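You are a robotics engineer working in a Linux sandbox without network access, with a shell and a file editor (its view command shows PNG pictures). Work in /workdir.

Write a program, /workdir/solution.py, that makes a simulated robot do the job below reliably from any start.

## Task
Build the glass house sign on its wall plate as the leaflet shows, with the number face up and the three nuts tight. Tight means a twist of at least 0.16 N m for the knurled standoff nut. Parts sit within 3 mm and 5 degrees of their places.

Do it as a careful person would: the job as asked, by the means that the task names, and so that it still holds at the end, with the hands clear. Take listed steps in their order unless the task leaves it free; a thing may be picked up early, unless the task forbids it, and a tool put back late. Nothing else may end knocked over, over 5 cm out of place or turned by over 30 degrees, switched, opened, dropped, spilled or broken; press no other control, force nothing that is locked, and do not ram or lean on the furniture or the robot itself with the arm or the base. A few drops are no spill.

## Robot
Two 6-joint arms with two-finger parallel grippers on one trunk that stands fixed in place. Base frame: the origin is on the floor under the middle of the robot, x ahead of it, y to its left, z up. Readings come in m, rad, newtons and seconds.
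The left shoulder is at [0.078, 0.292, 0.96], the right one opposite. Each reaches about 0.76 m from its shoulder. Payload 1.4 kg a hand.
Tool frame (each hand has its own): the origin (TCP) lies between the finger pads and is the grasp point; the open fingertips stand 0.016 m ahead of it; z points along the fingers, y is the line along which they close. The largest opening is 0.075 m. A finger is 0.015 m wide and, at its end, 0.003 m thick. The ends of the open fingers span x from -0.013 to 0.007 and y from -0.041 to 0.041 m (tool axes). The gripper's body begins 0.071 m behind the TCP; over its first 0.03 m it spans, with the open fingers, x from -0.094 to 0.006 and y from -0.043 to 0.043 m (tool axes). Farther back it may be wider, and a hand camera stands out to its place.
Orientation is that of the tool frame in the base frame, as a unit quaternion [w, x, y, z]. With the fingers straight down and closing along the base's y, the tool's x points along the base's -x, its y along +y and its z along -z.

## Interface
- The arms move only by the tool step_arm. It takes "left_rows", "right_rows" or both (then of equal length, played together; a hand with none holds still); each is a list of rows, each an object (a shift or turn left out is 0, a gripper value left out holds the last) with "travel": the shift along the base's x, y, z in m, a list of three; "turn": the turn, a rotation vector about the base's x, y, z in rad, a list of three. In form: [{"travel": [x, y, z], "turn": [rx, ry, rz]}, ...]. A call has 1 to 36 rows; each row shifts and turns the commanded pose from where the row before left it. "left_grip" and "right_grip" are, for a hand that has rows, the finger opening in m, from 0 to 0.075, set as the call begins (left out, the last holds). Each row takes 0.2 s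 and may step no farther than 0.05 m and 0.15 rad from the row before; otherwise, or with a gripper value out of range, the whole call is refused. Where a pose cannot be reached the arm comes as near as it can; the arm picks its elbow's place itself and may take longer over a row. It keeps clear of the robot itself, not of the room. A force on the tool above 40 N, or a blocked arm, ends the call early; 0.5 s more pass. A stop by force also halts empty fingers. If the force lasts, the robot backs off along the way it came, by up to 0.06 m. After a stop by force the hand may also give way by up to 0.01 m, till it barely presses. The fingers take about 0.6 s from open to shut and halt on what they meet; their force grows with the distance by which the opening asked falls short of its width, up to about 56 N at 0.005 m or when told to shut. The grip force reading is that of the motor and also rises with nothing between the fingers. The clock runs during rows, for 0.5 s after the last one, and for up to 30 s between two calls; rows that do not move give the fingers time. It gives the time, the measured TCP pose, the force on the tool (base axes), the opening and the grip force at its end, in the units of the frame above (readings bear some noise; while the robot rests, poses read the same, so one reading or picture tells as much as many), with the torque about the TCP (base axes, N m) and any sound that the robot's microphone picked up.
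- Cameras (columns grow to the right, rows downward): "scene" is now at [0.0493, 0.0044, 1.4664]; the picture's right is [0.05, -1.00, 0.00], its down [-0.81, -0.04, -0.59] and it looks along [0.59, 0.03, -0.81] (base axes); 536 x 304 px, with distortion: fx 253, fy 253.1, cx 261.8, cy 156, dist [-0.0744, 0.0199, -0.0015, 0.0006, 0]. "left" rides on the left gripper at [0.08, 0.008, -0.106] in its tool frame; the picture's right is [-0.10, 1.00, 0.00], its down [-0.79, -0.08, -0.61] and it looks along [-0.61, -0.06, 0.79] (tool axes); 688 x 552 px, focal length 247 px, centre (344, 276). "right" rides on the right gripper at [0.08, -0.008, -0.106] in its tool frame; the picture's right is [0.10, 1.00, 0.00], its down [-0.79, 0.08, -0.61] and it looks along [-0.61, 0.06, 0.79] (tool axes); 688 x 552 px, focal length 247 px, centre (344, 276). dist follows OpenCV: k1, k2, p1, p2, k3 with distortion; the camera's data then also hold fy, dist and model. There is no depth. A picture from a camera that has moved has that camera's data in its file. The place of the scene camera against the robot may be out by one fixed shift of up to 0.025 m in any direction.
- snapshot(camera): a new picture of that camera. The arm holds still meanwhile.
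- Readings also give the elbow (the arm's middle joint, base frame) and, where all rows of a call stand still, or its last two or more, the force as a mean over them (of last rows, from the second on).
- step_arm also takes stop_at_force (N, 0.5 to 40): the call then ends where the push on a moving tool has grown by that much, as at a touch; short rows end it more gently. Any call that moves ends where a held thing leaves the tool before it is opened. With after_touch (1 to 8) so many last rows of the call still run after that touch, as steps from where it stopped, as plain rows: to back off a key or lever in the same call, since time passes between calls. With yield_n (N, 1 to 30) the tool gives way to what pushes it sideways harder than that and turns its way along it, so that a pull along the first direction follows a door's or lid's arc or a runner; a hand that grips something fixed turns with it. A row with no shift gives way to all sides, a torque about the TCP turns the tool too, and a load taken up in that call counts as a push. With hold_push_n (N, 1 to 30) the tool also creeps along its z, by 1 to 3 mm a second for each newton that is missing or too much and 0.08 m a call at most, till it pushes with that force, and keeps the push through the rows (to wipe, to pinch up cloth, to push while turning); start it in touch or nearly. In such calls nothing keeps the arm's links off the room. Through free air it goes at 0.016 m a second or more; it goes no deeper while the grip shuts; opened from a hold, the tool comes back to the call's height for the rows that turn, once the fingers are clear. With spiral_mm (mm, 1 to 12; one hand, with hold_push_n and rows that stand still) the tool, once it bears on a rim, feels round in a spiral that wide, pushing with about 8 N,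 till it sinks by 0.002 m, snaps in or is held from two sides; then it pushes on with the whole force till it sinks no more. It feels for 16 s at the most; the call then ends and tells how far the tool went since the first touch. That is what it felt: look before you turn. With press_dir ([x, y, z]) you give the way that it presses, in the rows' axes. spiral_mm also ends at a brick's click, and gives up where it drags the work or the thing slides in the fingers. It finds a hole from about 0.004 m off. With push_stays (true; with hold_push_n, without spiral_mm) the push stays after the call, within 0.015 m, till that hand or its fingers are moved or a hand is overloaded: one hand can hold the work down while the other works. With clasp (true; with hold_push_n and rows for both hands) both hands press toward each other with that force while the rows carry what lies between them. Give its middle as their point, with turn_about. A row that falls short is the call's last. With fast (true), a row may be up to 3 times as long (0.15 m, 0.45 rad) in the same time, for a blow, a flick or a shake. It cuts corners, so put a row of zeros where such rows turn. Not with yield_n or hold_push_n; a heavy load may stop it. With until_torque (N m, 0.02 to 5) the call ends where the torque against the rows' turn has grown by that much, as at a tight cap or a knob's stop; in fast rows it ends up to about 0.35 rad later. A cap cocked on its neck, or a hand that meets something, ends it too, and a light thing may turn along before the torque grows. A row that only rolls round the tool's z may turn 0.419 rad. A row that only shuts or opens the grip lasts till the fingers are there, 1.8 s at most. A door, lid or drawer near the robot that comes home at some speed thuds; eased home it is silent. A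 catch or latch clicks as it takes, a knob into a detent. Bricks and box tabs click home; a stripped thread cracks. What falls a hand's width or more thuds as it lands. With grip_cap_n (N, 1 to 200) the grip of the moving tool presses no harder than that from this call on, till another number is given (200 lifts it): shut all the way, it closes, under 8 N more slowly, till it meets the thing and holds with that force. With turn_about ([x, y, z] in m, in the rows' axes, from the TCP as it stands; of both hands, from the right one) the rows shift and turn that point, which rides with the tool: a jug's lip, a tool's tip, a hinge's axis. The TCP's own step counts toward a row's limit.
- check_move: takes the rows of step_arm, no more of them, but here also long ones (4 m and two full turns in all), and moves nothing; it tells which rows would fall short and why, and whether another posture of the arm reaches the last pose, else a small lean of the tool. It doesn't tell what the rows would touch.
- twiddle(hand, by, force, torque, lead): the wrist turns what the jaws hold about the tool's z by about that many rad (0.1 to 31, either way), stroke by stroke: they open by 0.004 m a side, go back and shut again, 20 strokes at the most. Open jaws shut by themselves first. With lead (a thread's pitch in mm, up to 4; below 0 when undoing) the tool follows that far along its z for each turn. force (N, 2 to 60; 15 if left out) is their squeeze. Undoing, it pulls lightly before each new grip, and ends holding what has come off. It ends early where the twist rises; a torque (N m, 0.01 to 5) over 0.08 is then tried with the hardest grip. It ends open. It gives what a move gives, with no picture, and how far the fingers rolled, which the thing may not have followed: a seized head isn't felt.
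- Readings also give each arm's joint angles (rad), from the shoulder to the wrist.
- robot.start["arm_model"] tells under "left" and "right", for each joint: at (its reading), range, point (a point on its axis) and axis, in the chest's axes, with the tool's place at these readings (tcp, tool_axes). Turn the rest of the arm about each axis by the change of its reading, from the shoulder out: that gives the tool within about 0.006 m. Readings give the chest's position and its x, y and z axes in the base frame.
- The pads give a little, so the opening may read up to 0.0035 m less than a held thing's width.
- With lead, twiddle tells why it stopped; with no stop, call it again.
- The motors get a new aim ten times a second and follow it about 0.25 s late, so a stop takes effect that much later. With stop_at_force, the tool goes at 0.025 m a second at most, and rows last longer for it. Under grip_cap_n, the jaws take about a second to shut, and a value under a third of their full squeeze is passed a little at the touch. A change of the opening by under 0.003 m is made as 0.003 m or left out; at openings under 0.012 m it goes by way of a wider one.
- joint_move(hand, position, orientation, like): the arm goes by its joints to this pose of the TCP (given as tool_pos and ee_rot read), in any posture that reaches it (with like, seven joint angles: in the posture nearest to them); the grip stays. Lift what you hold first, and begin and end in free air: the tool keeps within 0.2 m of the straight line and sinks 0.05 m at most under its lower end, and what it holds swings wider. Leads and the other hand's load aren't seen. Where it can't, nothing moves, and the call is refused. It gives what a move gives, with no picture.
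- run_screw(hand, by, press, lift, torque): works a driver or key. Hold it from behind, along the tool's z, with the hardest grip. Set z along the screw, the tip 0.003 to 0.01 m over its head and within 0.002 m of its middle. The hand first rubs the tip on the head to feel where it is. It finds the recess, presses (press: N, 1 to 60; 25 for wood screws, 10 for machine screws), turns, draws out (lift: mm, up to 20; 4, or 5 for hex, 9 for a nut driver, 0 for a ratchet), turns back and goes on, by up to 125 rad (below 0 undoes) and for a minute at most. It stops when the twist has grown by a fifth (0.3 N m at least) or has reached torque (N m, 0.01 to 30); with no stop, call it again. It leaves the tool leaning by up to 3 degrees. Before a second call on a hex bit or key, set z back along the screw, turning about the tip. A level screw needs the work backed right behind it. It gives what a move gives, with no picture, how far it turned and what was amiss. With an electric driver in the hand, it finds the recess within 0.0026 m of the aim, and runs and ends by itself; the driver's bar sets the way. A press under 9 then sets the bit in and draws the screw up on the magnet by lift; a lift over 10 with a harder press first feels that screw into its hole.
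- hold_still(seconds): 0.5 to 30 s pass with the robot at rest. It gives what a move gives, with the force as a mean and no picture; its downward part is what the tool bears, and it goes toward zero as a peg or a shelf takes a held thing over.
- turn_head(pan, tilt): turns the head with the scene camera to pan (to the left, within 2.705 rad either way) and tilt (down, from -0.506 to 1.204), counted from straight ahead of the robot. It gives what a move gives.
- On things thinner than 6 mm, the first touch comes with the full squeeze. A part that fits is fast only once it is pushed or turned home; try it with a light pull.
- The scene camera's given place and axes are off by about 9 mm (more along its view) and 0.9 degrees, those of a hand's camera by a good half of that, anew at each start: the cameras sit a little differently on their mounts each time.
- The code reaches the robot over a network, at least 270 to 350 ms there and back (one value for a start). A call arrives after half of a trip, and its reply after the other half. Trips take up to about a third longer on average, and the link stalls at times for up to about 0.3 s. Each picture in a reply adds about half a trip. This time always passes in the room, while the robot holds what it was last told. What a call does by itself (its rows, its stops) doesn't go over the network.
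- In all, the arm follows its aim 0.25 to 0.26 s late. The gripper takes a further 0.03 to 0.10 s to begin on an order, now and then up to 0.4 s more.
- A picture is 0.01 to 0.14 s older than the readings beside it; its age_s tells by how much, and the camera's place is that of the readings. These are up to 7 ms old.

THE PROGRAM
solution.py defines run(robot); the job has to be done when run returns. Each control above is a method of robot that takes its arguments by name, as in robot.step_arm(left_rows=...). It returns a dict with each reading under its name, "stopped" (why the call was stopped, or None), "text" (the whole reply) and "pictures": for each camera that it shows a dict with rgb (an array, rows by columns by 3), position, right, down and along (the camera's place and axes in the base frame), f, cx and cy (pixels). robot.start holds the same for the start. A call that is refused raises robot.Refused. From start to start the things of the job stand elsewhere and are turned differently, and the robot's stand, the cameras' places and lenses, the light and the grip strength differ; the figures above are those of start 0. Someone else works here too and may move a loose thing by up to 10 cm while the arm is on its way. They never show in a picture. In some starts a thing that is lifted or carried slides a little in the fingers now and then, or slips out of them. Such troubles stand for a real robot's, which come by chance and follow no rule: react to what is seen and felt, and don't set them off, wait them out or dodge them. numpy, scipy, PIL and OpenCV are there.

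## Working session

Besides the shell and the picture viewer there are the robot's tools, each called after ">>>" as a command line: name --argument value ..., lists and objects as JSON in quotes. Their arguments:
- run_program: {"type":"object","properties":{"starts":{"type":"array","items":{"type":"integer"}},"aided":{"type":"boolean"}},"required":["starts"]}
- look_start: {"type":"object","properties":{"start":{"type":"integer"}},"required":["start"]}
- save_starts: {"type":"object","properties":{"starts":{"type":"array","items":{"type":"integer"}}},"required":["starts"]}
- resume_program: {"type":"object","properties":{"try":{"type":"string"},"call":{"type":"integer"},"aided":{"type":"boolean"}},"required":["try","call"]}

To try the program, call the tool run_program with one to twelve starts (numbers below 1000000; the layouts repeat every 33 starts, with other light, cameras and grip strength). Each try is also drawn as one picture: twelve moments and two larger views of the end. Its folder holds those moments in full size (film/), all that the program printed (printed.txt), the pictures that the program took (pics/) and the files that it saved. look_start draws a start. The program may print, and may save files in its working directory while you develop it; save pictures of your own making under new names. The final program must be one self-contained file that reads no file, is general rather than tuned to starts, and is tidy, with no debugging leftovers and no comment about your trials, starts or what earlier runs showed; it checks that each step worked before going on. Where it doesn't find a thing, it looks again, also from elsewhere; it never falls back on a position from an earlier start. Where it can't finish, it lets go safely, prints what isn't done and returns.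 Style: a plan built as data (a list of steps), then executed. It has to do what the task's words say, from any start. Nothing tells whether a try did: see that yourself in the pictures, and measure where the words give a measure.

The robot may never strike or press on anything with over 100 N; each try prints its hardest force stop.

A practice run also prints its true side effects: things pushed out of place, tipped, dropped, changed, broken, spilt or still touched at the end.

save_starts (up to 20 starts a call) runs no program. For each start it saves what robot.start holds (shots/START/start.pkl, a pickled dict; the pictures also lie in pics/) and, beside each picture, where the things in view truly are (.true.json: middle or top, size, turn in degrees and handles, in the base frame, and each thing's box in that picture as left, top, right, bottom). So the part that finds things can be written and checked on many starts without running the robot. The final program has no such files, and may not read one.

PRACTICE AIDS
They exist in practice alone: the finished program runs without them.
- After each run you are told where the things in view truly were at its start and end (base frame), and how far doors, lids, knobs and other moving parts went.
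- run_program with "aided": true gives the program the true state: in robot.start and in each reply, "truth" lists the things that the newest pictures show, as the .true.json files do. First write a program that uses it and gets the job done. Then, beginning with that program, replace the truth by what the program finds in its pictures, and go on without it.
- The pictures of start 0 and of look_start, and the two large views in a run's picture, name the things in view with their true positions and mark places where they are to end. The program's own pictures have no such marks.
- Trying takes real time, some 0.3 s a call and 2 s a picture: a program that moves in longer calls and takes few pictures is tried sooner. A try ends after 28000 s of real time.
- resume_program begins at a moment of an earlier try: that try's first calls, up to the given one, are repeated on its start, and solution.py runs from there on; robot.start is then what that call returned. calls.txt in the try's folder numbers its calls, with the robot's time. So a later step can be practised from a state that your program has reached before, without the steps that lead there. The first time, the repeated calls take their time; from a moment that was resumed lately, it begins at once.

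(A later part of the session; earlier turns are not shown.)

```bash
cd /workdir && sed -n 236,430p job.py
```

```text
        self.rise(arm, 0.03, grip=WIDE, pause=4)

    def take_rim(self, disc, plan):
        """Comes at a disc from the side, slides the fingers over its rim and shuts them."""
        arm, clear = plan.arm, plan.hold @ Pose(plan.way_in)
        self.visit(arm, shifted(disc.world() @ clear, 0.04 * Z), RIM_WIDE)
        self.expect(disc, self.look([arm], {disc: [level(0.012, 0.0015)]}, tag="disc hover"), 0.15)
        self.move(arm, straight(arm.tool.pose, disc.world() @ clear), gain=0.7)
        self.look([arm], {disc: []}, tag="disc near")
        disc.home = self.board.pose.inv() @ disc.world()
        self.settle(arm, disc.world() @ clear, 0.0025)
        arm.way_out = plan.way_in
        self.move(arm, straight(arm.tool.pose, disc.world() @ plan.hold), gain=0.5)
        self.look([arm], tag="disc at")
        self.settle(arm, disc.world() @ plan.hold, np.array([0.002, 0.002, 0.001]))
        self.grip(arm, 0, wait=4, grip_cap_n=FULL_GRIP)
        note("  rim", truth(self, disc), "opening", arm.opening)  # DEV
        if not -0.0036 < arm.opening - HEIGHT[disc.name] < 0.002:
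            self.lose(disc)
            raise Trouble(f"the fingers have missed the {disc.name} disc")
        disc.hand_over(arm.tool, spread([1, 0.7, 1], [1.5, 0.7, 1.5]))

    def leave_rim(self, arm):
        """Opens the fingers on a disc's rim and draws them off it sideways."""
        pose, away, arm.way_out = arm.tool.pose, arm.tool.pose.R @ arm.way_out * [1, 1, 0], None
        self.grip(arm, RIM_AJAR)
        self.settle(arm, pose, np.array([0.004, 0.004, 0.002]))
        self.move(arm, straight(arm.tool.pose, shifted(pose, away), 0.006), gain=0.5)

    def leave_disc(self, arm, disc, parent, height):
        """Leaves a held disc lying at a height over the board or the plate, letting it sink first if it is nearly there."""
        if parent.world().inv()(disc.world().p)[2] < height + 0.006:
            self.unload(arm)
        arm.load = NO_LOAD
        disc.hand_over(parent, resting(1, 1))
        disc.pose = Pose([*disc.pose.p[:2], height], rot(heading(disc.pose.R[:, 0]) * np.pi / 180 * Z))
        self.leave_rim(arm)

    def put_back(self, arm, part):
        """Sets a held part down out of the way: a disc where it came from, a small part on the mat."""
        if part.name in POSTS:
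            place = self.board.pose @ part.home
            self.visit(arm, arm.eased(shifted(place, 0.025 * Z) @ part.pose.inv(), place.p))
            self.look([arm], tag="back")
            self.move(arm, straight(arm.tool.pose, arm.eased(shifted(place, 0.003 * Z) @ part.pose.inv(), place.p)), gain=0.7)
            self.leave_disc(arm, part, self.board, part.home.p[2])
            return
        pitches = sorted(range(-42, 53, 2), key=lambda pitch: -(facing(0, pitch) @ part.pose.R)[2, 2])
        put = next(filter(None, (self.free_spot(arm, part, part.pose, pitch) for pitch in pitches)), None)
        if not put:
            raise Trouble(f"there is no place to put the {part.name}")
        self.put_down(arm, part, put)

    def free_hands(self):
        """Gets both hands empty and clear of the work after a step has gone wrong."""
        for arm in self.arms:
            for part in self.held(arm):
                self.play({arm: [arm.aim]}, wait=2)
                threaded = part.name in SMALL and any(np.linalg.norm(self.stud(i, STUD_TOP - 0.015) - part.world().p) < 0.0145
                                                      and np.linalg.norm((self.stud(i, 0) - part.world().p)[:2]) < 0.004 for i in range(3))
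                if arm.opening > part.width(arm.tool.pose.R) / 4 and not threaded:
                    self.put_back(arm, part)
                else:
                    arm.load = NO_LOAD
                    self.lose(part)
            if arm.way_out is not None:
                self.leave_rim(arm)
            elif arm.opening < AJAR - 0.003:
                self.grip(arm, AJAR, wait=3)


class Job(Handling):
    """The steps of the assembly. Each may be begun again after it has gone wrong."""

    def find_board(self):
        """Finds the board with the head camera."""
        self.park_both()
        for pan, tilt in ((0, 0.93), (0.2, 0.85), (-0.2, 0.85)):
            self.robot.turn_head(pan=pan, tilt=tilt)
            picture = self.picture("scene")
            view, found = View(picture, Body("head", picture.given), self.things()), []
            for x, y in product((0.45, 0.57, 0.69), (-0.12, 0, 0.12)):
                self.board.pose = Pose([x, y, MAT_TOP])
                scan([view], self.board, lattice((slide(X), 0.06, 0.006), (slide(Y), 0.06, 0.006), (slide(Z), 0.03, 0.015),
                                                 (turn(Z), 0.02, 0.02)), spacing=7)
                fit([view], {self.board: (self.board.pose, spread(15, 1.5))}, (4, 3, 2))
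                found.append((agreement([view]) or 0, self.board.pose))
            share, pose = max(found, key=lambda item: item[0])
            self.board.pose = Pose([*pose.p[:2], MAT_TOP], rot(rotvec(pose.R) * Z))
            note("board", pose.p, np.degrees(rotvec(pose.R)), sorted(round(f[0], 2) for f in found))  # DEV
            if share > 0.5:
                return
        raise Trouble("the board is not in sight")

    def calibrate(self):
        """Finds where each hand camera sits on its gripper, from the outline of the fingers against the wall."""
        self.travel({arm: Pose([0.48, 0.3 * arm.sign, 1.05], facing(0, 80)) for arm in self.arms}, {arm: OPEN for arm in self.arms})
        views = {arm: [] for arm in self.arms}
        for opening in (OPEN, 0.045, 0.018):
            if opening < OPEN:
                self.play({arm: [arm.aim] for arm in self.arms}, {arm: opening for arm in self.arms}, wait=2)
            for arm in self.arms:
                fingers = Body("fingers", Pose(), arm.tool, finger_marks(arm.opening))
                views[arm].append(View(self.picture(arm.side), arm.camera, [fingers]))
        for arm in self.arms:
            nominal = arm.camera.pose
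            fit(views[arm], {arm.camera: (nominal, spread(4, 0.01))}, (16, 12, 8, 5, 4))
            fit(views[arm], {arm.camera: (nominal, spread(2, 0.2))}, (3, 2, 2, 1.5))
            note("mount", arm.side, fmt(arm.camera.pose.minus(nominal)), round(agreement(views[arm]), 2))  # DEV

    def survey(self):
        """Looks over the board with both hands, which shows the arms' errors and where the parts are."""
        for outlook in SURVEY:
            self.look_out(*outlook)

    def regain_sight(self):
        """Where a hand's camera has lost the board, finds that arm's errors afresh, looking first from another place each time."""
        astray = [arm for arm in self.arms if arm.astray]
        if astray:
            self.park_both()
            for arm in astray:
                arm.forget()
            self.restarts += 1
            self.look_out(*(SURVEY[:1] + OUTLOOKS[:2])[self.restarts % 3])
            self.survey()

    def watch_pose(self, worker, poses, target, height):
        """A pose from which the other hand's camera sees the target from the side while the worker is at these poses."""
        arm = self.other(worker)
        ahead = heading(target - (poses[0] @ worker.camera.pose).p)
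        choices = [(abs(angle - 85) / 25 + (distance - 0.22) / 0.05 + abs(skew) / 25 + (pitch - 45) / 30, angle, distance, skew, pitch)
                   for angle in (115, 100, 85, 70, 55, 40) for distance in (0.22, 0.25, 0.29, 0.34)
                   for skew in (-15, 0, 15, 30) for pitch in (45, 55, 65)]
        for _, angle, distance, skew, pitch in sorted(choices):
            way = ahead - arm.sign * angle
            R = facing(way + arm.sign * skew, pitch)
            eye = target - distance * rot(np.radians(way) * Z) @ X + (height + 0.0015 * (45 - pitch) * (height < 0.08)) * Z
            pose = Pose(eye - R @ arm.camera.pose.p, R)
            sight = (pose @ arm.camera.pose).inv()(target)
            if (-0.75 < sight[1] / sight[2] < -0.1 and min(self.apart({arm: pose, worker: p}) for p in poses) > 0.03
                    and arm.room([pose]) > 0.06 and self.clearance(arm, pose, OPEN) > 0.015):
                note("  watch", arm.side, angle, distance, skew, pitch)  # DEV
                return pose
        raise Trouble(f"the {arm.side} hand finds no place to watch from")

    def best_yaw(self, arm, points, pitch, opening, skip, spare, twist=0):
        """The yaw nearest to the arm's own way at which the fingers get to all these points, and twist at the last, with room to spare."""
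        for aside in (0, 10, -10, 20, -20, 30, -30, 45, -45):
            yaw = arm.bearing(points[0]) - arm.sign * aside
            poses = [apex_at(point, facing(yaw, pitch)) for point in points]
            if twist:
                poses.append(apex_at(points[-1], facing(yaw + twist, pitch)))
            if arm.room(poses, spare) > spare and all(self.clearance(arm, pose, opening, skip) > 0.004 for pose in poses[::-1]):
                return yaw
        return None

    def plan_grasp(self, part, stud):
        """Chooses the hand, its lean, its yaw at the part and at the stud, and the height at which it lets go."""
        kind, source = part.name, grip_point(part)
        between = (source + 2 * self.stud(stud, 0)) / 3
        choices = [(pitch + 100 * np.linalg.norm((between - arm.pivots[0])[:2]) + 1000 * release, arm.side, pitch, release)
                   for arm in self.arms for pitch in (45, 50, 54, 57, 60, 62) for release in RELEASE[kind]]
        at_part = [source + height * Z for height in (0.05, 0.025, 0.001 * (kind == "bush"))]
        takes = {(arm, pitch): self.best_yaw(arm, at_part, pitch, WIDE, [part], 0.05)
                 for arm in self.arms for pitch in (45, 50, 54, 57, 60, 62)}
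        for spare in (0.1, 0.07, 0.04, 0.02, -0.05):
            for _, side, pitch, release in sorted(choices):
                arm = self.arms[side == "right"]
                at_stud = [self.stud(stud, height + GRIP_HEIGHT[kind]) for height in (STUD_TOP + 0.02, release)]
                twist = FIRST_TURN if kind == "nut" else 0
                put = None if takes[arm, pitch] is None else self.best_yaw(arm, at_stud, pitch, AJAR, [part], spare, twist)
                if put is not None:
                    return arm, pitch, takes[arm, pitch], put, release
        return None

    def watch(self, arm, part, tag=""):
        """Looks with both hands at a held part, which may have slid in the fingers. Tells whether both pictures bear out its place."""
        if arm.opening < max(part.width(arm.tool.pose.R) - 0.0045, 0.001):
            raise Trouble(f"the {part.name} is not in the fingers")
        x, y, z = arm.tool.pose.R.T
        if part.name in POSTS:
            moves = [lattice((slide(x), 0.015, 0.0015), (slide(z), 0.015, 0.0015), (turn(x), 0.04, 0.02), (turn(z), 0.04, 0.02)),
                     lattice((turn(y), 0.2, 0.01))]
            drift = spread([0.7, 0.2, 0.7], [0.4, 0.7, 0.4])
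        else:
            moves = [lattice((slide(x), 0.008, 0.001), (slide(z), 0.008, 0.001), (turn(y), 0.28, 0.07))]
            drift = spread([0.25, 0.05, 0.25], [0.1, 1, 0.1])
        part.doubt = part.doubt + drift
        views = self.look([arm, self.other(arm)], {part: moves}, tag=tag)
        if part.name in POSTS:
            find_turn(views, part, 0.2)
        return all(seen is None or seen > 0.35 for seen in (agreement([view], [part]) for view in views))

    def misses(self, part, holes):
        """How far a part's holes are beside their studs at the most, and their heights."""
```

```bash
cd /workdir && sed -n 430,600p job.py
```

```text
        """How far a part's holes are beside their studs at the most, and their heights."""
        place = self.plate.world().inv() @ part.world()
        misses = np.array([place(point) - STUDS[stud] for point, stud in holes])
        return np.linalg.norm(misses[:, :2], axis=1).max(), misses[:, 2]

    def lower(self, arm, part, over, holes, height, enough, short):
        """Lowers a held part toward a height with a light touch, till it seems low enough.

        over gives the tool's pose for a height of the part; holes are pairs of a point on the part and its stud.
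        Leaning fingers creep forward as they press, so the aim is short of the stud."""
        drop, ahead = self.misses(part, holes)[1].mean() - height, unit(arm.tool.pose.R[:, 2] * [1, 1, 0])
        for _ in range(4):
            move = over(self.misses(part, holes)[1].mean()).minus(arm.tool.pose) * np.repeat([0.85, 0.6], 3)
            self.nudge(arm, move - slide(drop * Z + short * ahead), gain=0)
            off, heights = self.misses(part, holes)
            self.report("down", part, holes)  # DEV
            if heights.max() < enough or off > 0.003:
                break
            drop = 0.0018

    def report(self, what, part, holes):  # DEV
        place = self.plate.world().inv() @ part.world()  # DEV
        note("  " + what, *[fmt(place(point) - STUDS[stud]) for point, stud in holes], truth(self, part) if what != "down" else "")  # DEV
  # DEV
    def thread(self, arm, part, over, holes, sunk):
        """Gets a held part so far down over the studs' tips. Where it stays on top of them, it is turned a little and tried again."""
        top = STUD_TOP + FOOT[part.name]
        plain = self.watch(arm, part, tag="over")
        for twist, short in zip((0, 0, 4, -8, 12, -16, 20, -24, 12, 0), cycle((0.001, 0.0016, 0.0005))):
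            part.pose = part.pose @ Pose(R=rot(np.radians(twist) * Z))
            self.move(arm, straight(arm.tool.pose, over(top + 0.005)), gain=0.7)
            for _ in range(4):
                plain, before = self.watch(arm, part, tag="aim"), plain
                if not plain and not before and part.name in SMALL:
                    raise Trouble(f"the {part.name} can't be made out in the fingers")
                self.report("aim", part, holes)  # DEV
                off, heights = self.misses(part, holes)
                if off < 0.0018 and np.ptp(heights) < 0.003:
                    break
                self.nudge(arm, over(top + 0.004).minus(arm.tool.pose) * np.repeat([0.85, 0.6], 3))
            self.lower(arm, part, over, holes, top - 0.0045, top - sunk - 0.0005, short * (part.name in SMALL))
            if self.misses(part, holes)[1].max() < top - 0.001:
                self.watch(arm, part, tag="fed")
                self.report("fed", part, holes)  # DEV
                off, heights = self.misses(part, holes)
                if heights.max() < top - sunk and off < (0.002 if len(holes) == 1 else 0.004):
                    return
            self.rise(arm, 0.012, gain=0.7)
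            self.plate.doubt = self.plate.doubt + resting(0.5, 0.5)
        raise Trouble(f"the {part.name} doesn't go over the stud")

    def slip_on(self, kind, stud):
        """Sees to it that a barrel, a bush or a nut is on a stud, first setting it upright if it has fallen over."""
        for _ in range(6):
            self.gather()
            if self.mounted(kind, stud):
                return
            part = next(p for p in self.parts if p.name == kind and p.stud is None)
            plan = self.plan_grasp(part, stud) if part.axis()[2] > 0.7 else None
            if plan:
                self.carry(part, stud, *plan)
                return
            arm, R, opening, put = self.plan_shift(part)
            self.pick(arm, part, R, opening)
            self.put_down(arm, part, put)
        raise Trouble(f"the {kind} doesn't come to stand")

    def carry(self, part, stud, arm, pitch, take, put, release):
        """Takes an upright part and puts it on a stud, while the other hand's camera watches from the side."""
        kind, other, R = part.name, self.other(arm), facing(put, pitch)
        note("plan", kind, stud, arm.side, pitch, round(take), round(put), release)  # DEV
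        self.pick(arm, part, facing(take, pitch))

        def over(height):
            upright = rot(np.cross(R @ part.pose.R[:, 2], Z)) @ R
            return arm.eased(Pose(self.stud(stud, height) - upright @ part.pose.p, upright), self.stud(stud, height))

        top = STUD_TOP + FOOT[kind]
        watch = self.watch_pose(arm, [over(top + 0.02), over(top - 0.02)], self.stud(stud, STUD_TOP), 0.045)
        self.travel({arm: over(top + 0.018), other: watch}, {other: OPEN})
        self.thread(arm, part, over, [(0 * X, stud)], 0.0014 if kind == "nut" else 0.0025)
        if kind == "nut":
            self.move(arm, swing(arm.tool.pose, self.stud(stud, STUD_TOP), FIRST_TURN))
        else:
            self.move(arm, straight(arm.tool.pose, over(release), 0.008))
        self.mount(part, stud, THREAD_TOP if kind == "nut" else SEAT[kind])
        self.rise(arm, 0.025, grip=AJAR, pause=3)
        self.plate.doubt = self.plate.doubt + resting(0.5, 0.5)
        part.doubt = part.doubt + spread([0, 0, 1], 0)
        views = self.look([arm, other], {part: [lattice((slide(Z), 0.004, 0.001))]}, tag="done")
        note("  done", fmt(part.pose.p - STUDS[stud]), "%.2f" % (agreement(views, [part]) or 0), truth(self, part), truth(self, self.plate), fmt(self.plate.pose.minus(Pose())))  # DEV
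        self.expect(part, views, 0.45 if kind == "nut" else 0.3)
        if kind not in TWO_ENDED:
            self.mount(part, stud, SEAT[kind])

    def rim_room(self, arm, disc, place, hold):
        """How much room the arm has for a hold on a disc at this place, and the way out from it in the tool's axes."""
        arm.load = (WEIGHT[disc.name], hold.inv().p)
        room = arm.room([place @ hold, shifted(place @ hold, 0.06 * Z)], -0.05)
        arm.load = NO_LOAD
        rim = hold.inv()(disc.cloud())
        if room < -0.05 or gap(self.hand(arm, RIM_AJAR), rim) < 0.003 or self.clearance(arm, place @ hold, RIM_AJAR, [disc]) < 0.003:
            return -1, None
        best = (-1, None)
        for angle in np.radians([0, 30, -30, 60, -60]):
            way = hold.R.T @ rot(angle * Z) @ unit(hold([-0.003, 0, 0.008]) * [1, 1, 0])
            out = next((d * way for d in np.arange(0.03, 0.075, 0.004) if gap(self.hand(arm, 0), rim - d * way) > 0.011), None)
            if out is not None and all(self.clearance(arm, place @ hold @ Pose(f * out), RIM_AJAR, [disc]) > 0.003 for f in (1, 0.5)):
                best = max(best, (min(room, arm.room([place @ hold @ Pose(out)]), 0.08), out), key=lambda item: item[0])
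        return best

    def plan_disc(self, disc):
        """Chooses a hand and a hold on a disc's rim that serve both where it lies and over the studs.

        Where none does, the plan is to turn the disc first where it lies."""
        places = {height: Pose(self.plate.world()(height * Z)) for height in RELEASE[disc.name]}
        places["here"], (low, high) = Pose(disc.world().p), RELEASE[disc.name]
        angle = heading(self.plate.world().R[:, 0]) - heading(disc.world().R[:, 0])

        def hold(yaw, aside, roll):
            R, inward = facing(yaw, 90, roll), rot(np.radians(yaw + aside) * Z) @ X
            return Pose(HEIGHT[disc.name] / 2 * Z - (RADIUS[disc.name] - 0.014) * inward - R @ [-0.003, 0, 0.008], R)

        @lru_cache(None)
        def room(place, arm, *how):
            return self.rim_room(arm, disc, places[place], hold(*how))

        def awkward(choice):
            arm, yaw, aside, _ = choice
            across = (places["here"].p[1] - places[low].p[1]) * arm.sign < -0.05
            return abs(yaw - np.mean([arm.bearing(places[end].p) for end in ("here", low)])) / 30 + abs(aside) / 25 + 2 * across

        choices = sorted(product(self.arms, range(-85, 86, 5), range(-100, 101, 10), (-90, 90)), key=awkward)

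        def find(end, by, spare):
            for arm, yaw, *how in choices:
                start, stop = ("here", arm, yaw, *how), (end, arm, yaw + 5 * round(by / 5), *how)
                if room(*stop)[0] > spare and room(*start)[0] > spare:
                    note("   hold", end, round(by), arm.side, yaw, *how, "%.2f %.2f" % (room(*start)[0], room(*stop)[0]))  # DEV
                    pose = disc.world().inv() @ places["here"] @ hold(yaw, *how)
                    return DiscPlan(arm, pose, room(*start)[1], room(*stop)[1], *((None, by) if end == "here" else (end, None)))
            return None

        turns = (15, -15, 30, -30, 45, -45, 60, -60) if disc.parent is self.board else ()
        for spare, end, firsts in ((0.07, low, [0]), (0.04, low, [0]), (0.07, low, turns), (0.05, high, [0, *turns]), (0.04, low, turns),
                                   (0.015, low, [0]), (0.015, high, [0]), (0.015, low, turns), (-0.04, low, [0]), (-0.04, high, [0])):
            for first in firsts:
                plan = find(end, angle - first, spare)
                if plan and first:
                    plan = find("here", first, spare) or find("here", 15 * np.sign(first), spare)
                if plan:
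                    return plan
        raise Trouble(f"no hand can take the {disc.name} disc to the studs")

    def disc(self, kind):
        return next(part for part in self.parts if part.name == kind)

    def lay_disc(self, kind):
        """Sees to it that a disc lies on the barrels."""
        self.gather()
        disc = self.disc(kind)
        for _ in range(7):
            if disc.parent is self.plate:
                return
            plan = self.plan_disc(disc)
            self.take_rim(disc, plan)
            if plan.turn is None:
                self.carry_disc(disc, plan)
            else:
                self.move(plan.arm, swing(plan.arm.tool.pose, disc.world().p, plan.turn), pace=0.012)
                self.leave_disc(plan.arm, disc, self.board, disc.home.p[2])
```

```bash
cd /workdir && cat arm.py
```

```text
from kit import *

JOINTS = [0, 1, 3, 4, 5, 6]
FRICTION = np.radians([0.16, 0.33, 0.27, 0.24, 0.22, 0.2])
PLAY = np.radians([0.13, 0, 0, 0, 0, 0])
STIFFNESS = np.array([80, 80, 80, 10, 10, 10])
# The elbow's room counts for less, since a stretched arm is hard to steer.
ROOM = np.array([1, 1, 0.15, 1, 1, 1])
# The wrist has to stay ahead of this point or above it, or it meets the trunk.
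TRUNK = np.array([0.207, 0, 0.92])
OPEN = 0.075
NO_LOAD = (0.0, np.zeros(3))
NEUTRAL = np.array([0, 0.5, 1.8, -0.2, 1.57, 0])
# Balls (x, y, z, radius) that fill out the wrist, the gripper, its open fingers and its camera.
HAND_BALLS = np.array([(-0.044, 0, -0.14, 0.045), (-0.044, 0, -0.085, 0.06), (0.075, 0, -0.11, 0.03), (0.035, 0, -0.1, 0.02)]
                      + [(x, side * y, z, r) for side in (-1, 1) for x, y, z, r in ((-0.025, 0.03, -0.04, 0.035), (0, 0.025, 0, 0.022))])


def facing(yaw, pitch, roll=0.0):
    """The tool's axes: fingers leaning by pitch from straight down, toward yaw (degrees)."""
    yaw, pitch, roll = np.radians([yaw, pitch, roll])
    return rot(yaw * Z) @ rot(-pitch * Y) @ np.diag([-1.0, 1, -1]) @ rot(roll * Z)


def heading(way):
    return np.degrees(np.arctan2(way[1], way[0]))


class Arm:
    """One arm: its kinematics, and what pictures have shown of the error in its readings.

    The joints are soft: each comes to rest off its aim by its sag, give or take its friction."""

    def __init__(self, start, side):
        self.side, self.sign = side, 1 if side == "left" else -1
        model, chest = start["arm_model"][side], np.array(start["chest position"])
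        self.zero, self.limits = np.array(model["at"])[JOINTS], np.array(model["range"])[JOINTS] + [0.002, -0.002]
        self.pivots, self.axes = np.array(model["point"])[JOINTS] + chest, unit(np.array(model["axis"])[JOINTS])
        u, _, vt = np.linalg.svd(np.array(model["tool_axes"]).T)
        self.tip = Pose(model["tcp"] + chest, u @ vt)
        self.load, self.way_out, self.astray = NO_LOAD, None, False
        self.tool = Body(side, Pose())
        along = unit(np.array([-0.609, -0.06 * self.sign, 0.791]))
        down = unit(np.cross(along, [-0.098 * self.sign, 0.995, 0]))
        self.camera = Body("camera", Pose([0.0797, 0.008 * self.sign, -0.106], np.c_[np.cross(down, along), down, along]), self.tool)
        self.fittings = camera_shapes(self.camera.pose)
        self.q, self.slack = np.array(start[side + "_joint angles"])[JOINTS], np.zeros(6)
        self.forget()
        self.read(start)
        self.aim = self.q.copy()

    def forget(self):
        """Starts afresh on the error in the arm's readings."""
        self.sightings, self.leftovers = [], None
        self.offset, self.stand = np.zeros(6), np.zeros(3)
        self.tool.pose, self.tool.doubt = self.chain(self.now())[0], spread(25, 4)

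    def links(self, q):
        """The tool's pose at these joint angles as the robot reckons it, and the joints' pivots and axes."""
        R, p, pivots, axes = np.eye(3), np.zeros(3), [], []
        for pivot, axis, angle in zip(self.pivots, self.axes, q - self.zero):
            pivots.append(R @ pivot + p)
            axes.append(R @ axis)
            R = R @ rot(axis * angle)
            p = pivots[-1] - R @ pivot
        return Pose(p, R) @ self.tip, pivots, axes

    def nominal(self, q):
        """The tool's pose at these joint angles as the robot reckons it, and its Jacobian."""
        pose, pivots, axes = self.links(q)
        return pose, np.r_[np.cross(axes, pose.p - pivots).T, np.transpose(axes)]

    def balls(self, q, cargo):
        """The middles and radii of balls that fill out the forearm, the hand, and points of a cargo in the tool's frame."""
        pose, pivots, _ = self.links(q)
        middles = np.r_[np.linspace(pivots[2], pivots[3], 7), pivots[4:], pose(HAND_BALLS[:, :3]), pose(cargo)]
        return middles, np.r_[np.full(9, 0.04), HAND_BALLS[:, 3], np.full(len(cargo), 0.005)]

    def chain(self, q):
        """The tool's true pose at these joint readings, and its Jacobian."""
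        pose, J = self.nominal(q + self.offset)
        error = slide(self.stand)
        if self.leftovers:
            places, errors, last = self.leftovers
            distance = ((places - q) ** 2).sum(1)
            w = 1 / (0.15 ** 2 + distance) ** 2
            error = error + w @ errors / (w.sum() + 10) + last * np.exp(-distance[-1] / 0.4 ** 2)
        return pose.moved(error), J

    def sighted(self):
        """Keeps what a picture has shown of the tool's true pose, and fits the joints' offsets and the arm's stand anew."""
        here, self.astray = self.now(), False
        self.sightings = [s for s in self.sightings if np.linalg.norm(s[0] - here) > 0.1] + [(here, self.tool.pose)]
        noise = np.repeat([0.0012, 0.005], 3)
        prior = 1 / np.r_[np.full(6, np.radians(2.5)), 0.025, 0.025, 0.012]
        self.leftovers = None
        for _ in range(2):
            A, b = [np.diag(prior)], [-prior * np.r_[self.offset, self.stand]]
            for q, seen in self.sightings:
                pose, J = self.chain(q)
                A.append(np.c_[J, np.eye(6, 3)] / noise[:, None])
                b.append(seen.minus(pose) / noise)
            step = np.linalg.lstsq(np.concatenate(A), np.concatenate(b), rcond=None)[0]
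            self.offset, self.stand = self.offset + step[:6], self.stand + step[6:]
        errors = np.array([seen.minus(self.chain(q)[0]) for q, seen in self.sightings])
        self.leftovers = [np.array([q for q, _ in self.sightings]), errors, np.zeros(6)]
        self.leftovers[2] = self.tool.pose.minus(self.chain(here)[0])

    def now(self):
        """The joint readings, with the play between motor and link."""
        return self.q + self.slack

    def read(self, reply):
        """Takes in new readings; the tool's position has finer digits than the joint angles."""
        q = np.array(reply[self.side + "_joint angles"])[JOINTS]
        pose, J = self.nominal(q)
        q = q + J[:3].T @ np.linalg.solve(J[:3] @ J[:3].T + 0.003 * np.eye(3), reply[self.side + "_tool_pos"] - pose.p)
        way = np.linalg.norm(q - self.q)
        far = 0.3 if len(self.sightings) > 3 else 0.8
        self.tool.doubt = self.tool.doubt + J @ J.T * np.radians(0.02 + 0.08 * min(way / 0.01, 1) + far * min(way, 1)) ** 2
        self.slack = np.clip(self.slack - (q - self.q), -PLAY, PLAY)
        self.q, self.opening = q, reply[self.side + "_opening"]
        self.force, self.torque = np.array(reply[self.side + "_force"]), np.array(reply[self.side + "_wrist_torque"])
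        self.tool.pose, self.tool.shapes = self.chain(self.now())[0], gripper_shapes(round(self.opening, 3), 0.0012)

    def solve(self, pose, q=None):
        """Joint angles for a tool pose, and by how much (rad) they keep inside their limits and off the trunk."""
        q = self.now() if q is None else q
        scale = np.repeat([1, 0.2], 3)
        for _ in range(25):
            now, J = self.chain(q)
            miss = pose.minus(now) * scale
            if np.linalg.norm(miss) < 5e-5:
                aim, wrist = q - self.sag(q), self.links(q)[1][3]
                return q, min(*ROOM * (aim - self.limits[:, 0]), *self.limits[:, 1] - aim, 4 * (wrist - TRUNK)[::2].max())
            J = J * scale[:, None]
            step = np.linalg.solve(J.T @ J + 1e-5 * np.eye(6), J.T @ miss)
            q = q + step * min(1, 0.5 / np.abs(step).max())
        return q, -1.0

    def sag(self, q):
        """How far the joints settle off their aims, under the load (its weight, and its place in the tool's frame)."""
        weight, place = self.load
        if not weight:
            return np.zeros(6)
        pose, J = self.chain(q)
        return J.T @ np.r_[-weight * Z, np.cross(pose.R @ place, -weight * Z)] / STIFFNESS

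    def pushing(self, pose, force):
        """The aim at which the fingertips, held up at this tool pose, push with a force."""
        q = self.solve(pose)[0]
        return np.clip(q + self.chain(q)[1].T @ np.r_[force, np.cross(0.016 * pose.R[:, 2], force)] / STIFFNESS, *self.limits.T)

    def aims(self, path, pace):
        """Joint aims, one a row, that take the arm through these joint angles in spite of friction and play."""
        aims, last = [self.aim], self.now()
        for q in path:
            end = q - self.sag(q) + (FRICTION + PLAY) * np.clip((q - last) / np.radians(0.15), -1, 1)
            end = np.clip(end, *self.limits.T)
            step = self.nominal(end)[0].minus(self.nominal(aims[-1])[0])
            n = int(max(np.linalg.norm(step[:3]) / pace, np.linalg.norm(step[3:]) / 0.14, np.abs(end - aims[-1]).max() / 0.2)) + 1
            aims += list(np.linspace(aims[-1], end, n + 1)[1:])
            last = q
        return aims[1:]

    def nudged(self, move):
        """The aim that makes a small move. A joint that turns back has first to cross its friction and play."""
        J = self.chain(self.now())[1] * np.repeat([1, 0.2], 3)[:, None]
        step = np.linalg.solve(J.T @ J + 2e-4 * np.eye(6), J.T @ (move * np.repeat([1, 0.2], 3)))
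        way = np.sign(step) * (np.abs(step) > np.radians(0.04))
        idle = np.clip((self.q - self.aim - self.sag(self.q)) * way + FRICTION, 0, 2 * FRICTION) + self.slack * way + PLAY
        return np.clip(self.aim + step + 0.5 * way * idle, *self.limits.T)

    def rows(self, aims):
        """The rows for step_arm that lead through these aims."""
        rows, last = [], self.aim
        for aim in aims:
            for n in range(1, 30):
                poses = [self.nominal(q)[0] for q in np.linspace(last, aim, n + 1)]
                steps = [b.minus(a) for a, b in zip(poses, poses[1:])]
                if all(np.linalg.norm(s[:3]) < 0.0495 and np.linalg.norm(s[3:]) < 0.149 for s in steps):
                    break
            rows += [{"travel": s[:3].tolist(), "turn": s[3:].tolist()} for s in steps]
            last = aim
        return rows

    def learn(self, way, gain):
        """Corrects the aim, which the robot doesn't tell, from where the joints came to rest after a free move that ended this way."""
        lag = self.q - self.aim - self.sag(self.q)
        error = np.where(np.abs(way) > np.radians(0.08), lag + FRICTION * np.sign(way), lag - np.clip(lag, -FRICTION, FRICTION))
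        self.aim = self.aim + gain * error

    def bearing(self, point):
        """The way from the shoulder to a point, in degrees."""
        return heading(point - self.pivots[0])

    def room(self, poses, enough=0.0):
        """How far (rad) the joints keep inside their limits at these poses; it gives up once that is not enough."""
        q, least = NEUTRAL, 1.0
        for pose in poses:
            q, room = self.solve(pose, q)
            least = min(least, room)
            if least <= enough:
                break
        return least

    def drawn_in(self, pose):
        """The pose, drawn toward the shoulder by as little as brings it well within reach."""
        home = unit((self.pivots[0] - pose.p) * [1, 1, 0])
        poses = (pose.moved(back * home) for back in np.arange(0, 0.25, 0.01))
        return next((p for p in poses if self.room([p], 0.06) > 0.06), pose)

    def eased(self, pose, pivot):
        """The pose, leaned about a pivot by as little as brings it within reach."""
        across = rot(np.radians(self.bearing(pose([0, 0, -0.186]))) * Z) @ Y
        for lean in sorted(np.radians(np.arange(-10, 10.1, 0.5)), key=abs):
            leaned = Pose(pivot, rot(lean * across)) @ Pose(-pivot) @ pose
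            if self.room([leaned]) > 0.012:
                return leaned
        return pose
```

```bash
cd /workdir && cat cell.py
```

```text
from find import *
from devlog import *  # DEV

TRAVEL_HEIGHT = 0.147
# How far before and above a point the fingertips stand for a close look at it, and the hand's pitch; the best first.
PEERS = [(0, 0.05, 28), (0.02, 0.06, 38), (0.05, 0.09, 42), (0.09, 0.09, 40), (0.09, 0.14, 45), (0.14, 0.11, 40), (0.19, 0.13, 40)]


class Trouble(Exception):
    """A step has not worked."""


def apex_at(point, R):
    """The tool pose that has the fingertips' lowest corner at a point."""
    return Pose(point - R @ [np.clip(-0.001 - 0.028 * R[2, 0], -0.008, 0.006), 0, 0.016], R)


def shifted(pose, by):
    return Pose(pose.p + by, pose.R)


def straight(a, b, step=0.012):
    """Poses on the straight way from a to b."""
    d = b.minus(a)
    n = int(max(np.linalg.norm(d[:3]) / step, np.linalg.norm(d[3:]) / 0.2)) + 1
    return [a.moved(d * (i + 1) / n) for i in range(n)]


def swing(pose, axis, angle):
    """Poses on the way round an upright axis, by so many degrees."""
    n = int(abs(angle) / 7.5) + 1
    return [Pose(axis, rot(np.radians(angle) * (i + 1) / n * Z)) @ Pose(-axis) @ pose for i in range(n)]


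def gap(solids, points):
    """How far the points keep from the convex solids."""
    return min(outside(solid, points).min() for solid in solids)


class Cell:
    """The robot, its model of the work place, and the means to move and to look."""

    def __init__(self, robot):
        self.robot = robot
        self.arms = [Arm(robot.start, side) for side in ("left", "right")]
        self.board = Body("board", Pose(MAT_TOP * Z), None, board_shapes())
        self.plate = Body("plate", Pose(PLATE_PLACE), self.board, plate_shapes(), resting(1, 0.7))
        self.parts = [Part(kind, Pose(rest_place(kind, i)), self.board) for kind in RADIUS for i in range(1 if kind in POSTS else 3)]
        self.lost, self.restarts = [], 0

    def things(self):
        return [self.board, self.plate] + self.parts

    def bodies(self):
        return self.things() + [arm.tool for arm in self.arms]

    def other(self, arm):
        return self.arms[arm is self.arms[0]]

    def held(self, arm):
        return [part for part in self.parts if part.parent is arm.tool]

    def lose(self, part):
        """Takes a part out of the model till it is found again."""
        part.hand_over(self.board, part.doubt)
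        self.parts.remove(part)
        self.lost.append(part)

    def hand(self, arm, opening):
        return gripper_shapes(round(opening, 3)) + arm.fittings

    def cloud(self, arm):
        """Points on the hand and on what it holds, in the tool's frame."""
        return np.concatenate([s.cloud for s in self.hand(arm, 0.05)] + [part.pose(part.cloud()) for part in self.held(arm)])

    def clearance(self, arm, pose, opening, skip=()):
        """How far the hand at this pose keeps from the things on the table."""
        solids = self.hand(arm, opening)
        corners, least, cloud = pose(np.concatenate([s.cloud for s in solids])), 1.0, []
        for body in self.things():
            if body not in skip and body.parent not in [a.tool for a in self.arms]:
                place = body.world()
                least = min(least, gap(body.solids(), place.inv()(corners)))
                cloud.append(place(body.cloud()))
        return min(least, gap(solids, pose.inv()(np.concatenate(cloud))))

    def apart(self, poses):
        """How far the two hands at these poses keep from each other, with what they hold."""
        return min(gap(self.hand(arm, 0.05), (poses[arm].inv() @ poses[self.other(arm)])(self.cloud(self.other(arm)))) for arm in poses)

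    def play(self, aims, grips=None, gain=0.0, wait=0, **options):
        """Sends joint aims to the arms. Tells whether they were played to their end."""
        rows = {arm: arm.rows(a) for arm, a in aims.items()}
        count = max(len(r) for r in rows.values()) + wait
        ways = {arm: a[-1] - ([arm.aim] + a)[-2] for arm, a in aims.items()}
        for first in range(0, count, 36):
            call = dict(options)
            for arm in aims:
                call[arm.side + "_rows"] = (rows[arm] + [{}] * (count - len(rows[arm])))[first:first + 36]
                if grips and arm in grips:
                    call[arm.side + "_grip"] = grips[arm]
            reply = self.robot.step_arm(**call)
            for arm in self.arms:
                arm.read(reply)
            if reply["stopped"] or "out of reach" in reply["text"]:
                self.come_to_rest(aims, "left the tool" in reply["text"])
                return False
        for arm in aims:
            arm.aim = aims[arm][-1]
            arm.learn(ways[arm], gain)
        return True

    def come_to_rest(self, arms, slipped):
        """Waits for these arms after a stop, which has left their aims where they stood."""
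        reply = self.robot.hold_still(seconds=0.5)
        for arm in arms:
            arm.load = NO_LOAD if slipped else arm.load
            arm.read(reply)
            arm.aim = arm.q - arm.sag(arm.q)
        for part in (part for arm in arms for part in self.held(arm) if slipped):
            self.lose(part)
            raise Trouble(f"the {part.name} has slipped out of the fingers")

    def route(self, arm, poses, q):
        path = []
        for pose in poses:
            q, room = arm.solve(pose, q)
            if room < -0.1:
                note("unreachable", pose.p, q)  # DEV
                raise Trouble(f"the {arm.side} hand can't reach {np.round(pose.p, 2)}")
            path.append(q)
        return path

    def move(self, arm, poses, grip=None, pause=0, pace=0.02, **options):
        """Takes an arm through these tool poses, after a pause of so many rows in which the fingers may work."""
        aims = [arm.aim] * pause + arm.aims(self.route(arm, poses, arm.now()), pace)
        return self.play({arm: aims}, None if grip is None else {arm: grip}, **options)

    def nudge(self, arm, move, gain=0.4):
        """Makes a small move of the tool from where it stands."""
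        aim = arm.nudged(move)
        rows = int(np.linalg.norm(move[:3]) / 0.0035) + 1
        return self.play({arm: list(np.linspace(arm.aim, aim, rows + 1)[1:])}, gain=gain)

    def unload(self, arm):
        """Lets what a hand carries sink onto its support."""
        aim, arm.load = arm.aim + arm.sag(arm.q), NO_LOAD
        self.play({arm: list(np.linspace(arm.aim, aim, 4)[1:])})

    def settle(self, arm, pose, within, tries=6):
        """Nudges the tool to within so many m of a pose (along x, y and z), as far as the readings tell."""
        misses = []  # DEV
        for _ in range(tries):
            miss = pose.minus(arm.tool.pose)
            misses.append(fmt(miss[:3]))  # DEV
            if (np.abs(miss[:3]) < within).all() or not self.nudge(arm, miss * np.repeat([0.85, 0.4], 3)):
                break
        note("  settle", arm.side, *misses)  # DEV

    def rise(self, arm, height, **options):
        """Takes a hand straight up."""
        self.move(arm, straight(arm.tool.pose, arm.eased(shifted(arm.tool.pose, height * Z), arm.tool.pose.p)), **options)

    def grip(self, arm, opening, wait=2, **options):
        return self.play({arm: [arm.aim]}, {arm: opening}, wait=wait, **options)

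    def raised(self, arm, q):
        """Joint angles near q at which the hand and its load pass over everything on the board."""
        pose = arm.chain(q)[0]
        short = self.board.pose.p[2] + TRAVEL_HEIGHT + 0.004 * arm.load[0] - pose(self.cloud(arm))[:, 2].min()
        home = unit((arm.pivots[0] - pose.p) * [1, 1, 0])
        for back in np.arange(0, 0.1, 0.01) if short > 0 else ():
            higher, room = arm.solve(shifted(pose, short * Z + back * home), q)
            if room > 0.01:
                return higher
        return q

    def overhead(self, arm, goal):
        """Joint angles that lead straight up, across and straight down to a tool pose."""
        first, last = arm.now(), self.route(arm, [goal], NEUTRAL)[0]
        if np.abs(last - first).max() < 0.02:
            return [last]
        path = []
        for q in (first, last):
            low, high = arm.chain(q)[0], arm.chain(self.raised(arm, q))[0]
            path.append([q] + [arm.solve(pose, q)[0] for pose in straight(low, high, 0.04)])
        across = np.linspace(path[0][-1], path[1][-1], int(np.abs(path[0][-1] - path[1][-1]).max() / 0.35) + 2)[1:-1]
        path = path[0] + [self.raised(arm, q) for q in across] + path[1][::-1]
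        return [q for q, before in zip(path[1:], path) if np.abs(q - before).max() > 1e-3]

    def staggered(self, goals, pace):
        """Aims that take both hands to their goals, one waiting for the other if need be, and whether they keep well apart."""
        ways = [[arm.aim] + arm.aims(self.overhead(arm, goals[arm]), pace) for arm in self.arms]
        cargo = [np.concatenate([[0 * X]] + [part.pose(part.cloud()) for part in self.held(arm)])[::3] for arm in self.arms]
        left, right = ([arm.balls(q, points) for q in way] for arm, way, points in zip(self.arms, ways, cargo))
        gaps = np.array([[(cdist(a, b) - r[:, None] - s).min() for b, s in right] for a, r in left])
        enough = min(0.06, gaps[0, 0], gaps[-1, -1]) - 0.005

        def least(waits):
            rows = [np.clip(np.arange(sum(gaps.shape)) - wait, 0, n - 1) for wait, n in zip(waits, gaps.shape)]
            return min(gaps[tuple(rows)].min(), enough)

        waits = max(((n * first, n * (1 - first)) for n in range(max(gaps.shape)) for first in (0, 1)), key=least)
        if any(waits) or least(waits) < enough: note("  stagger", waits, "%.0f %.0f %.0f" % (least((0, 0)) * 1e3, least(waits) * 1e3, enough * 1e3))  # DEV
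        return {arm: way[:1] * wait + way[1:] for arm, way, wait in zip(self.arms, ways, waits)}, least(waits) >= enough

    def travel(self, goals, grips=None, pace=0.042):
        """Takes both hands over the work to these poses, by way of their parks where they would get in each other's way."""
        def go(aims, grips):
            if not self.play(aims, grips, gain=0.8, wait=1):
                raise Trouble("a hand was stopped on its way")

        aims, apart = self.staggered(goals, pace)
        if not apart:
            go(self.staggered({arm: arm.tool.pose if self.held(arm) else self.park(arm) for arm in self.arms}, pace)[0], None)
            aims = self.staggered(goals, pace)[0]
        go(aims, grips)

    def park(self, arm):
        return Pose([0.33, 0.37 * arm.sign, self.board.pose.p[2] + 0.24], facing(0, 35))

    def park_both(self, grips=None):
        self.travel({arm: self.park(arm) for arm in self.arms}, grips)

    def visit(self, arm, pose, grip=None):
        """Takes one hand to a pose, and the other out of its way."""
        self.travel({arm: pose, self.other(arm): self.park(self.other(arm))}, None if grip is None else {arm: grip})

    def picture(self, camera):
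        return Picture(self.robot.snapshot(camera=camera)["pictures"][camera])

    def orient(self, view, tool):
        """Finds a hand's pose from its first picture. The row of parts also fits one place along, so the search is wide."""
        pose, results = tool.pose, []
        for shift in sorted(lattice((X, 0.04, 0.02), (Y, 0.06, 0.02)), key=np.linalg.norm):
            tool.pose = shifted(pose, shift)
            aim_camera(view, tool, 36)
            fit([view], {tool: (pose, tool.doubt)}, (9, 6, 4, 3))
            results.append((agreement([view]) or 0, tool.pose))
            if results[-1][0] > 0.72:
                break
        if len(results) > 1: note("  orient", *["%.2f" % r[0] for r in results])  # DEV
        tool.pose = max(results, key=lambda result: result[0])[1]

    def locate(self, view, tool):
        """Fits a hand's pose to its picture, searching the wider the less is known of it."""
        pose, doubt = tool.pose, tool.doubt
        reach = min(36, 3000 * np.sqrt(np.diag(doubt)[:3].max()))
        trials = [(reach, 0 * X)] + [(max(reach, 24), reach / 1800 * way) for way in (0 * X, X, -X, Y, -Y, Z, -Z)]
        results = []
        for reach, shift in trials:
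            tool.pose = shifted(pose, shift)
            if reach > 6:
                aim_camera(view, tool, reach)
            fit([view], {tool: (pose, doubt * (4 if results else 1))}, (9, 6, 4, 3) if reach > 12 else (5, 3))
            results.append(((agreement([view]) or 0) - 0.12 * bool(results), tool.pose))
            if results[-1][0] > (0.5 if reach > 12 else 0.36):
                break
        if len(results) > 1: note("  trials", *["%.2f" % r[0] for r in results])  # DEV
        tool.pose = max(results, key=lambda result: result[0])[1]
        if tool.pose is not results[0][1]:
            tool.doubt = 4 * doubt

    def follow(self, views, body, moves):
        """Finds a body that may have made these moves. A small part in the fingers is easily mixed up with what is behind it,
        so it has to fit plainly better at its new place."""
        before = body.pose
        for some in moves:
            scan(views, body, some, toll=0.1)
        after = body.pose
        if np.abs(after.minus(before)).max() > 1e-6:
            options = [(after, 25 * body.doubt), (before, 4 * body.doubt)]
            wary = body.name in SMALL and body.parent not in self.things()
            moved = not wary or snugness(views, body, *options[0]) > snugness(views, body, *options[1]) + 0.125
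            note("  moved" if moved else "  stays", body.name, fmt(after.minus(before)))  # DEV
            body.pose, body.doubt = options[0 if moved else 1]

    def look(self, arms, seek=None, tag=""):
        """Takes pictures with these hands and fits their poses and those of the things in view.

        seek gives, for some bodies, the moves by which they may have left the model's place."""
        views = [View(self.picture(arm.side), arm.camera, self.bodies()) for arm in arms]
        record(self, "state", tag, len(arms))  # DEV
        expected = {arm.tool: arm.tool.pose for arm in arms}
        for arm, view in zip(arms, views):
            (self.locate if arm.sightings else self.orient)(view, arm.tool)
        for body, moves in (seek or {}).items():
            self.follow(views, body, moves)
        in_view = {view.bodies[i] for view in views for i in view.owner} | {self.plate}
        priors = {tool: (pose, tool.doubt) for tool, pose in expected.items()}
        priors.update({body: (body.pose, body.doubt) for body in self.things()[1:] if body in in_view or body in (seek or ())})
        cov = fit(views, priors, (4, 3, 2, 2), swell=0.5)
        record(self, "fitted", tag, len(arms), views, priors, seek)  # DEV
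        for body in priors:
            floor = spread(0.05, 0.01) if body in expected else spread(0.25, 0.25)
            body.doubt = cov[body] + np.minimum(floor, np.diag(np.maximum(np.diag(body.doubt - cov[body]), 0)))
        shares, blind = [agreement([view]) or 0 for view in views], []
        for arm, share in zip(arms, shares):
            if share < (0.25 if arm.sightings else 0.55):
                arm.tool.pose, arm.astray = expected[arm.tool], True
                blind.append(arm.side)
            elif share > 0.33:
                arm.sighted()
        if blind:
            raise Trouble(f"the {blind[0]} camera doesn't make out the board")
        return views

    def kept(self, views):
        """These views with the hands fixed where they now are, for use after they have moved on."""
        hands = [Body(arm.side, arm.tool.pose, None, arm.tool.shapes) for arm in self.arms]
        return [View(view.picture, Body("camera", view.camera.world()), self.things() + hands) for view in views]

    def look_out(self, x, y, z, yaw, pitch):
        """Looks with both hands, the left from this place over the board and the right from its mirror image."""
        goals = {arm: arm.drawn_in(apex_at(self.board.pose([x, y * arm.sign, z]), facing(yaw * arm.sign, pitch))) for arm in self.arms}
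        self.travel(goals, {arm: OPEN for arm in self.arms})
        return self.kept(self.look(self.arms, tag="out"))

    def peer(self, point):
        """Looks down on a point from close by, with each hand that gets there."""
        views = []
        for arm in sorted(self.arms, key=lambda a: np.linalg.norm(a.tool.pose.p - point)):
            for (back, up, pitch), aside in product(PEERS, (0, 25, -25)):
                R = facing(arm.bearing(point) - arm.sign * aside, pitch)
                pose = apex_at(point + up * Z - back * unit(R[:, 2] * [1, 1, 0]), R)
                sight = View(None, Body("camera", pose @ arm.camera.pose), [self.board])
                if arm.room([pose], 0.05) > 0.05 and self.clearance(arm, pose, OPEN) > 0.02 and sight.clear(point[None])[0]:
                    self.visit(arm, pose, OPEN)
                    views += self.kept(self.look([arm], tag="peer"))
                    break
        return views
```

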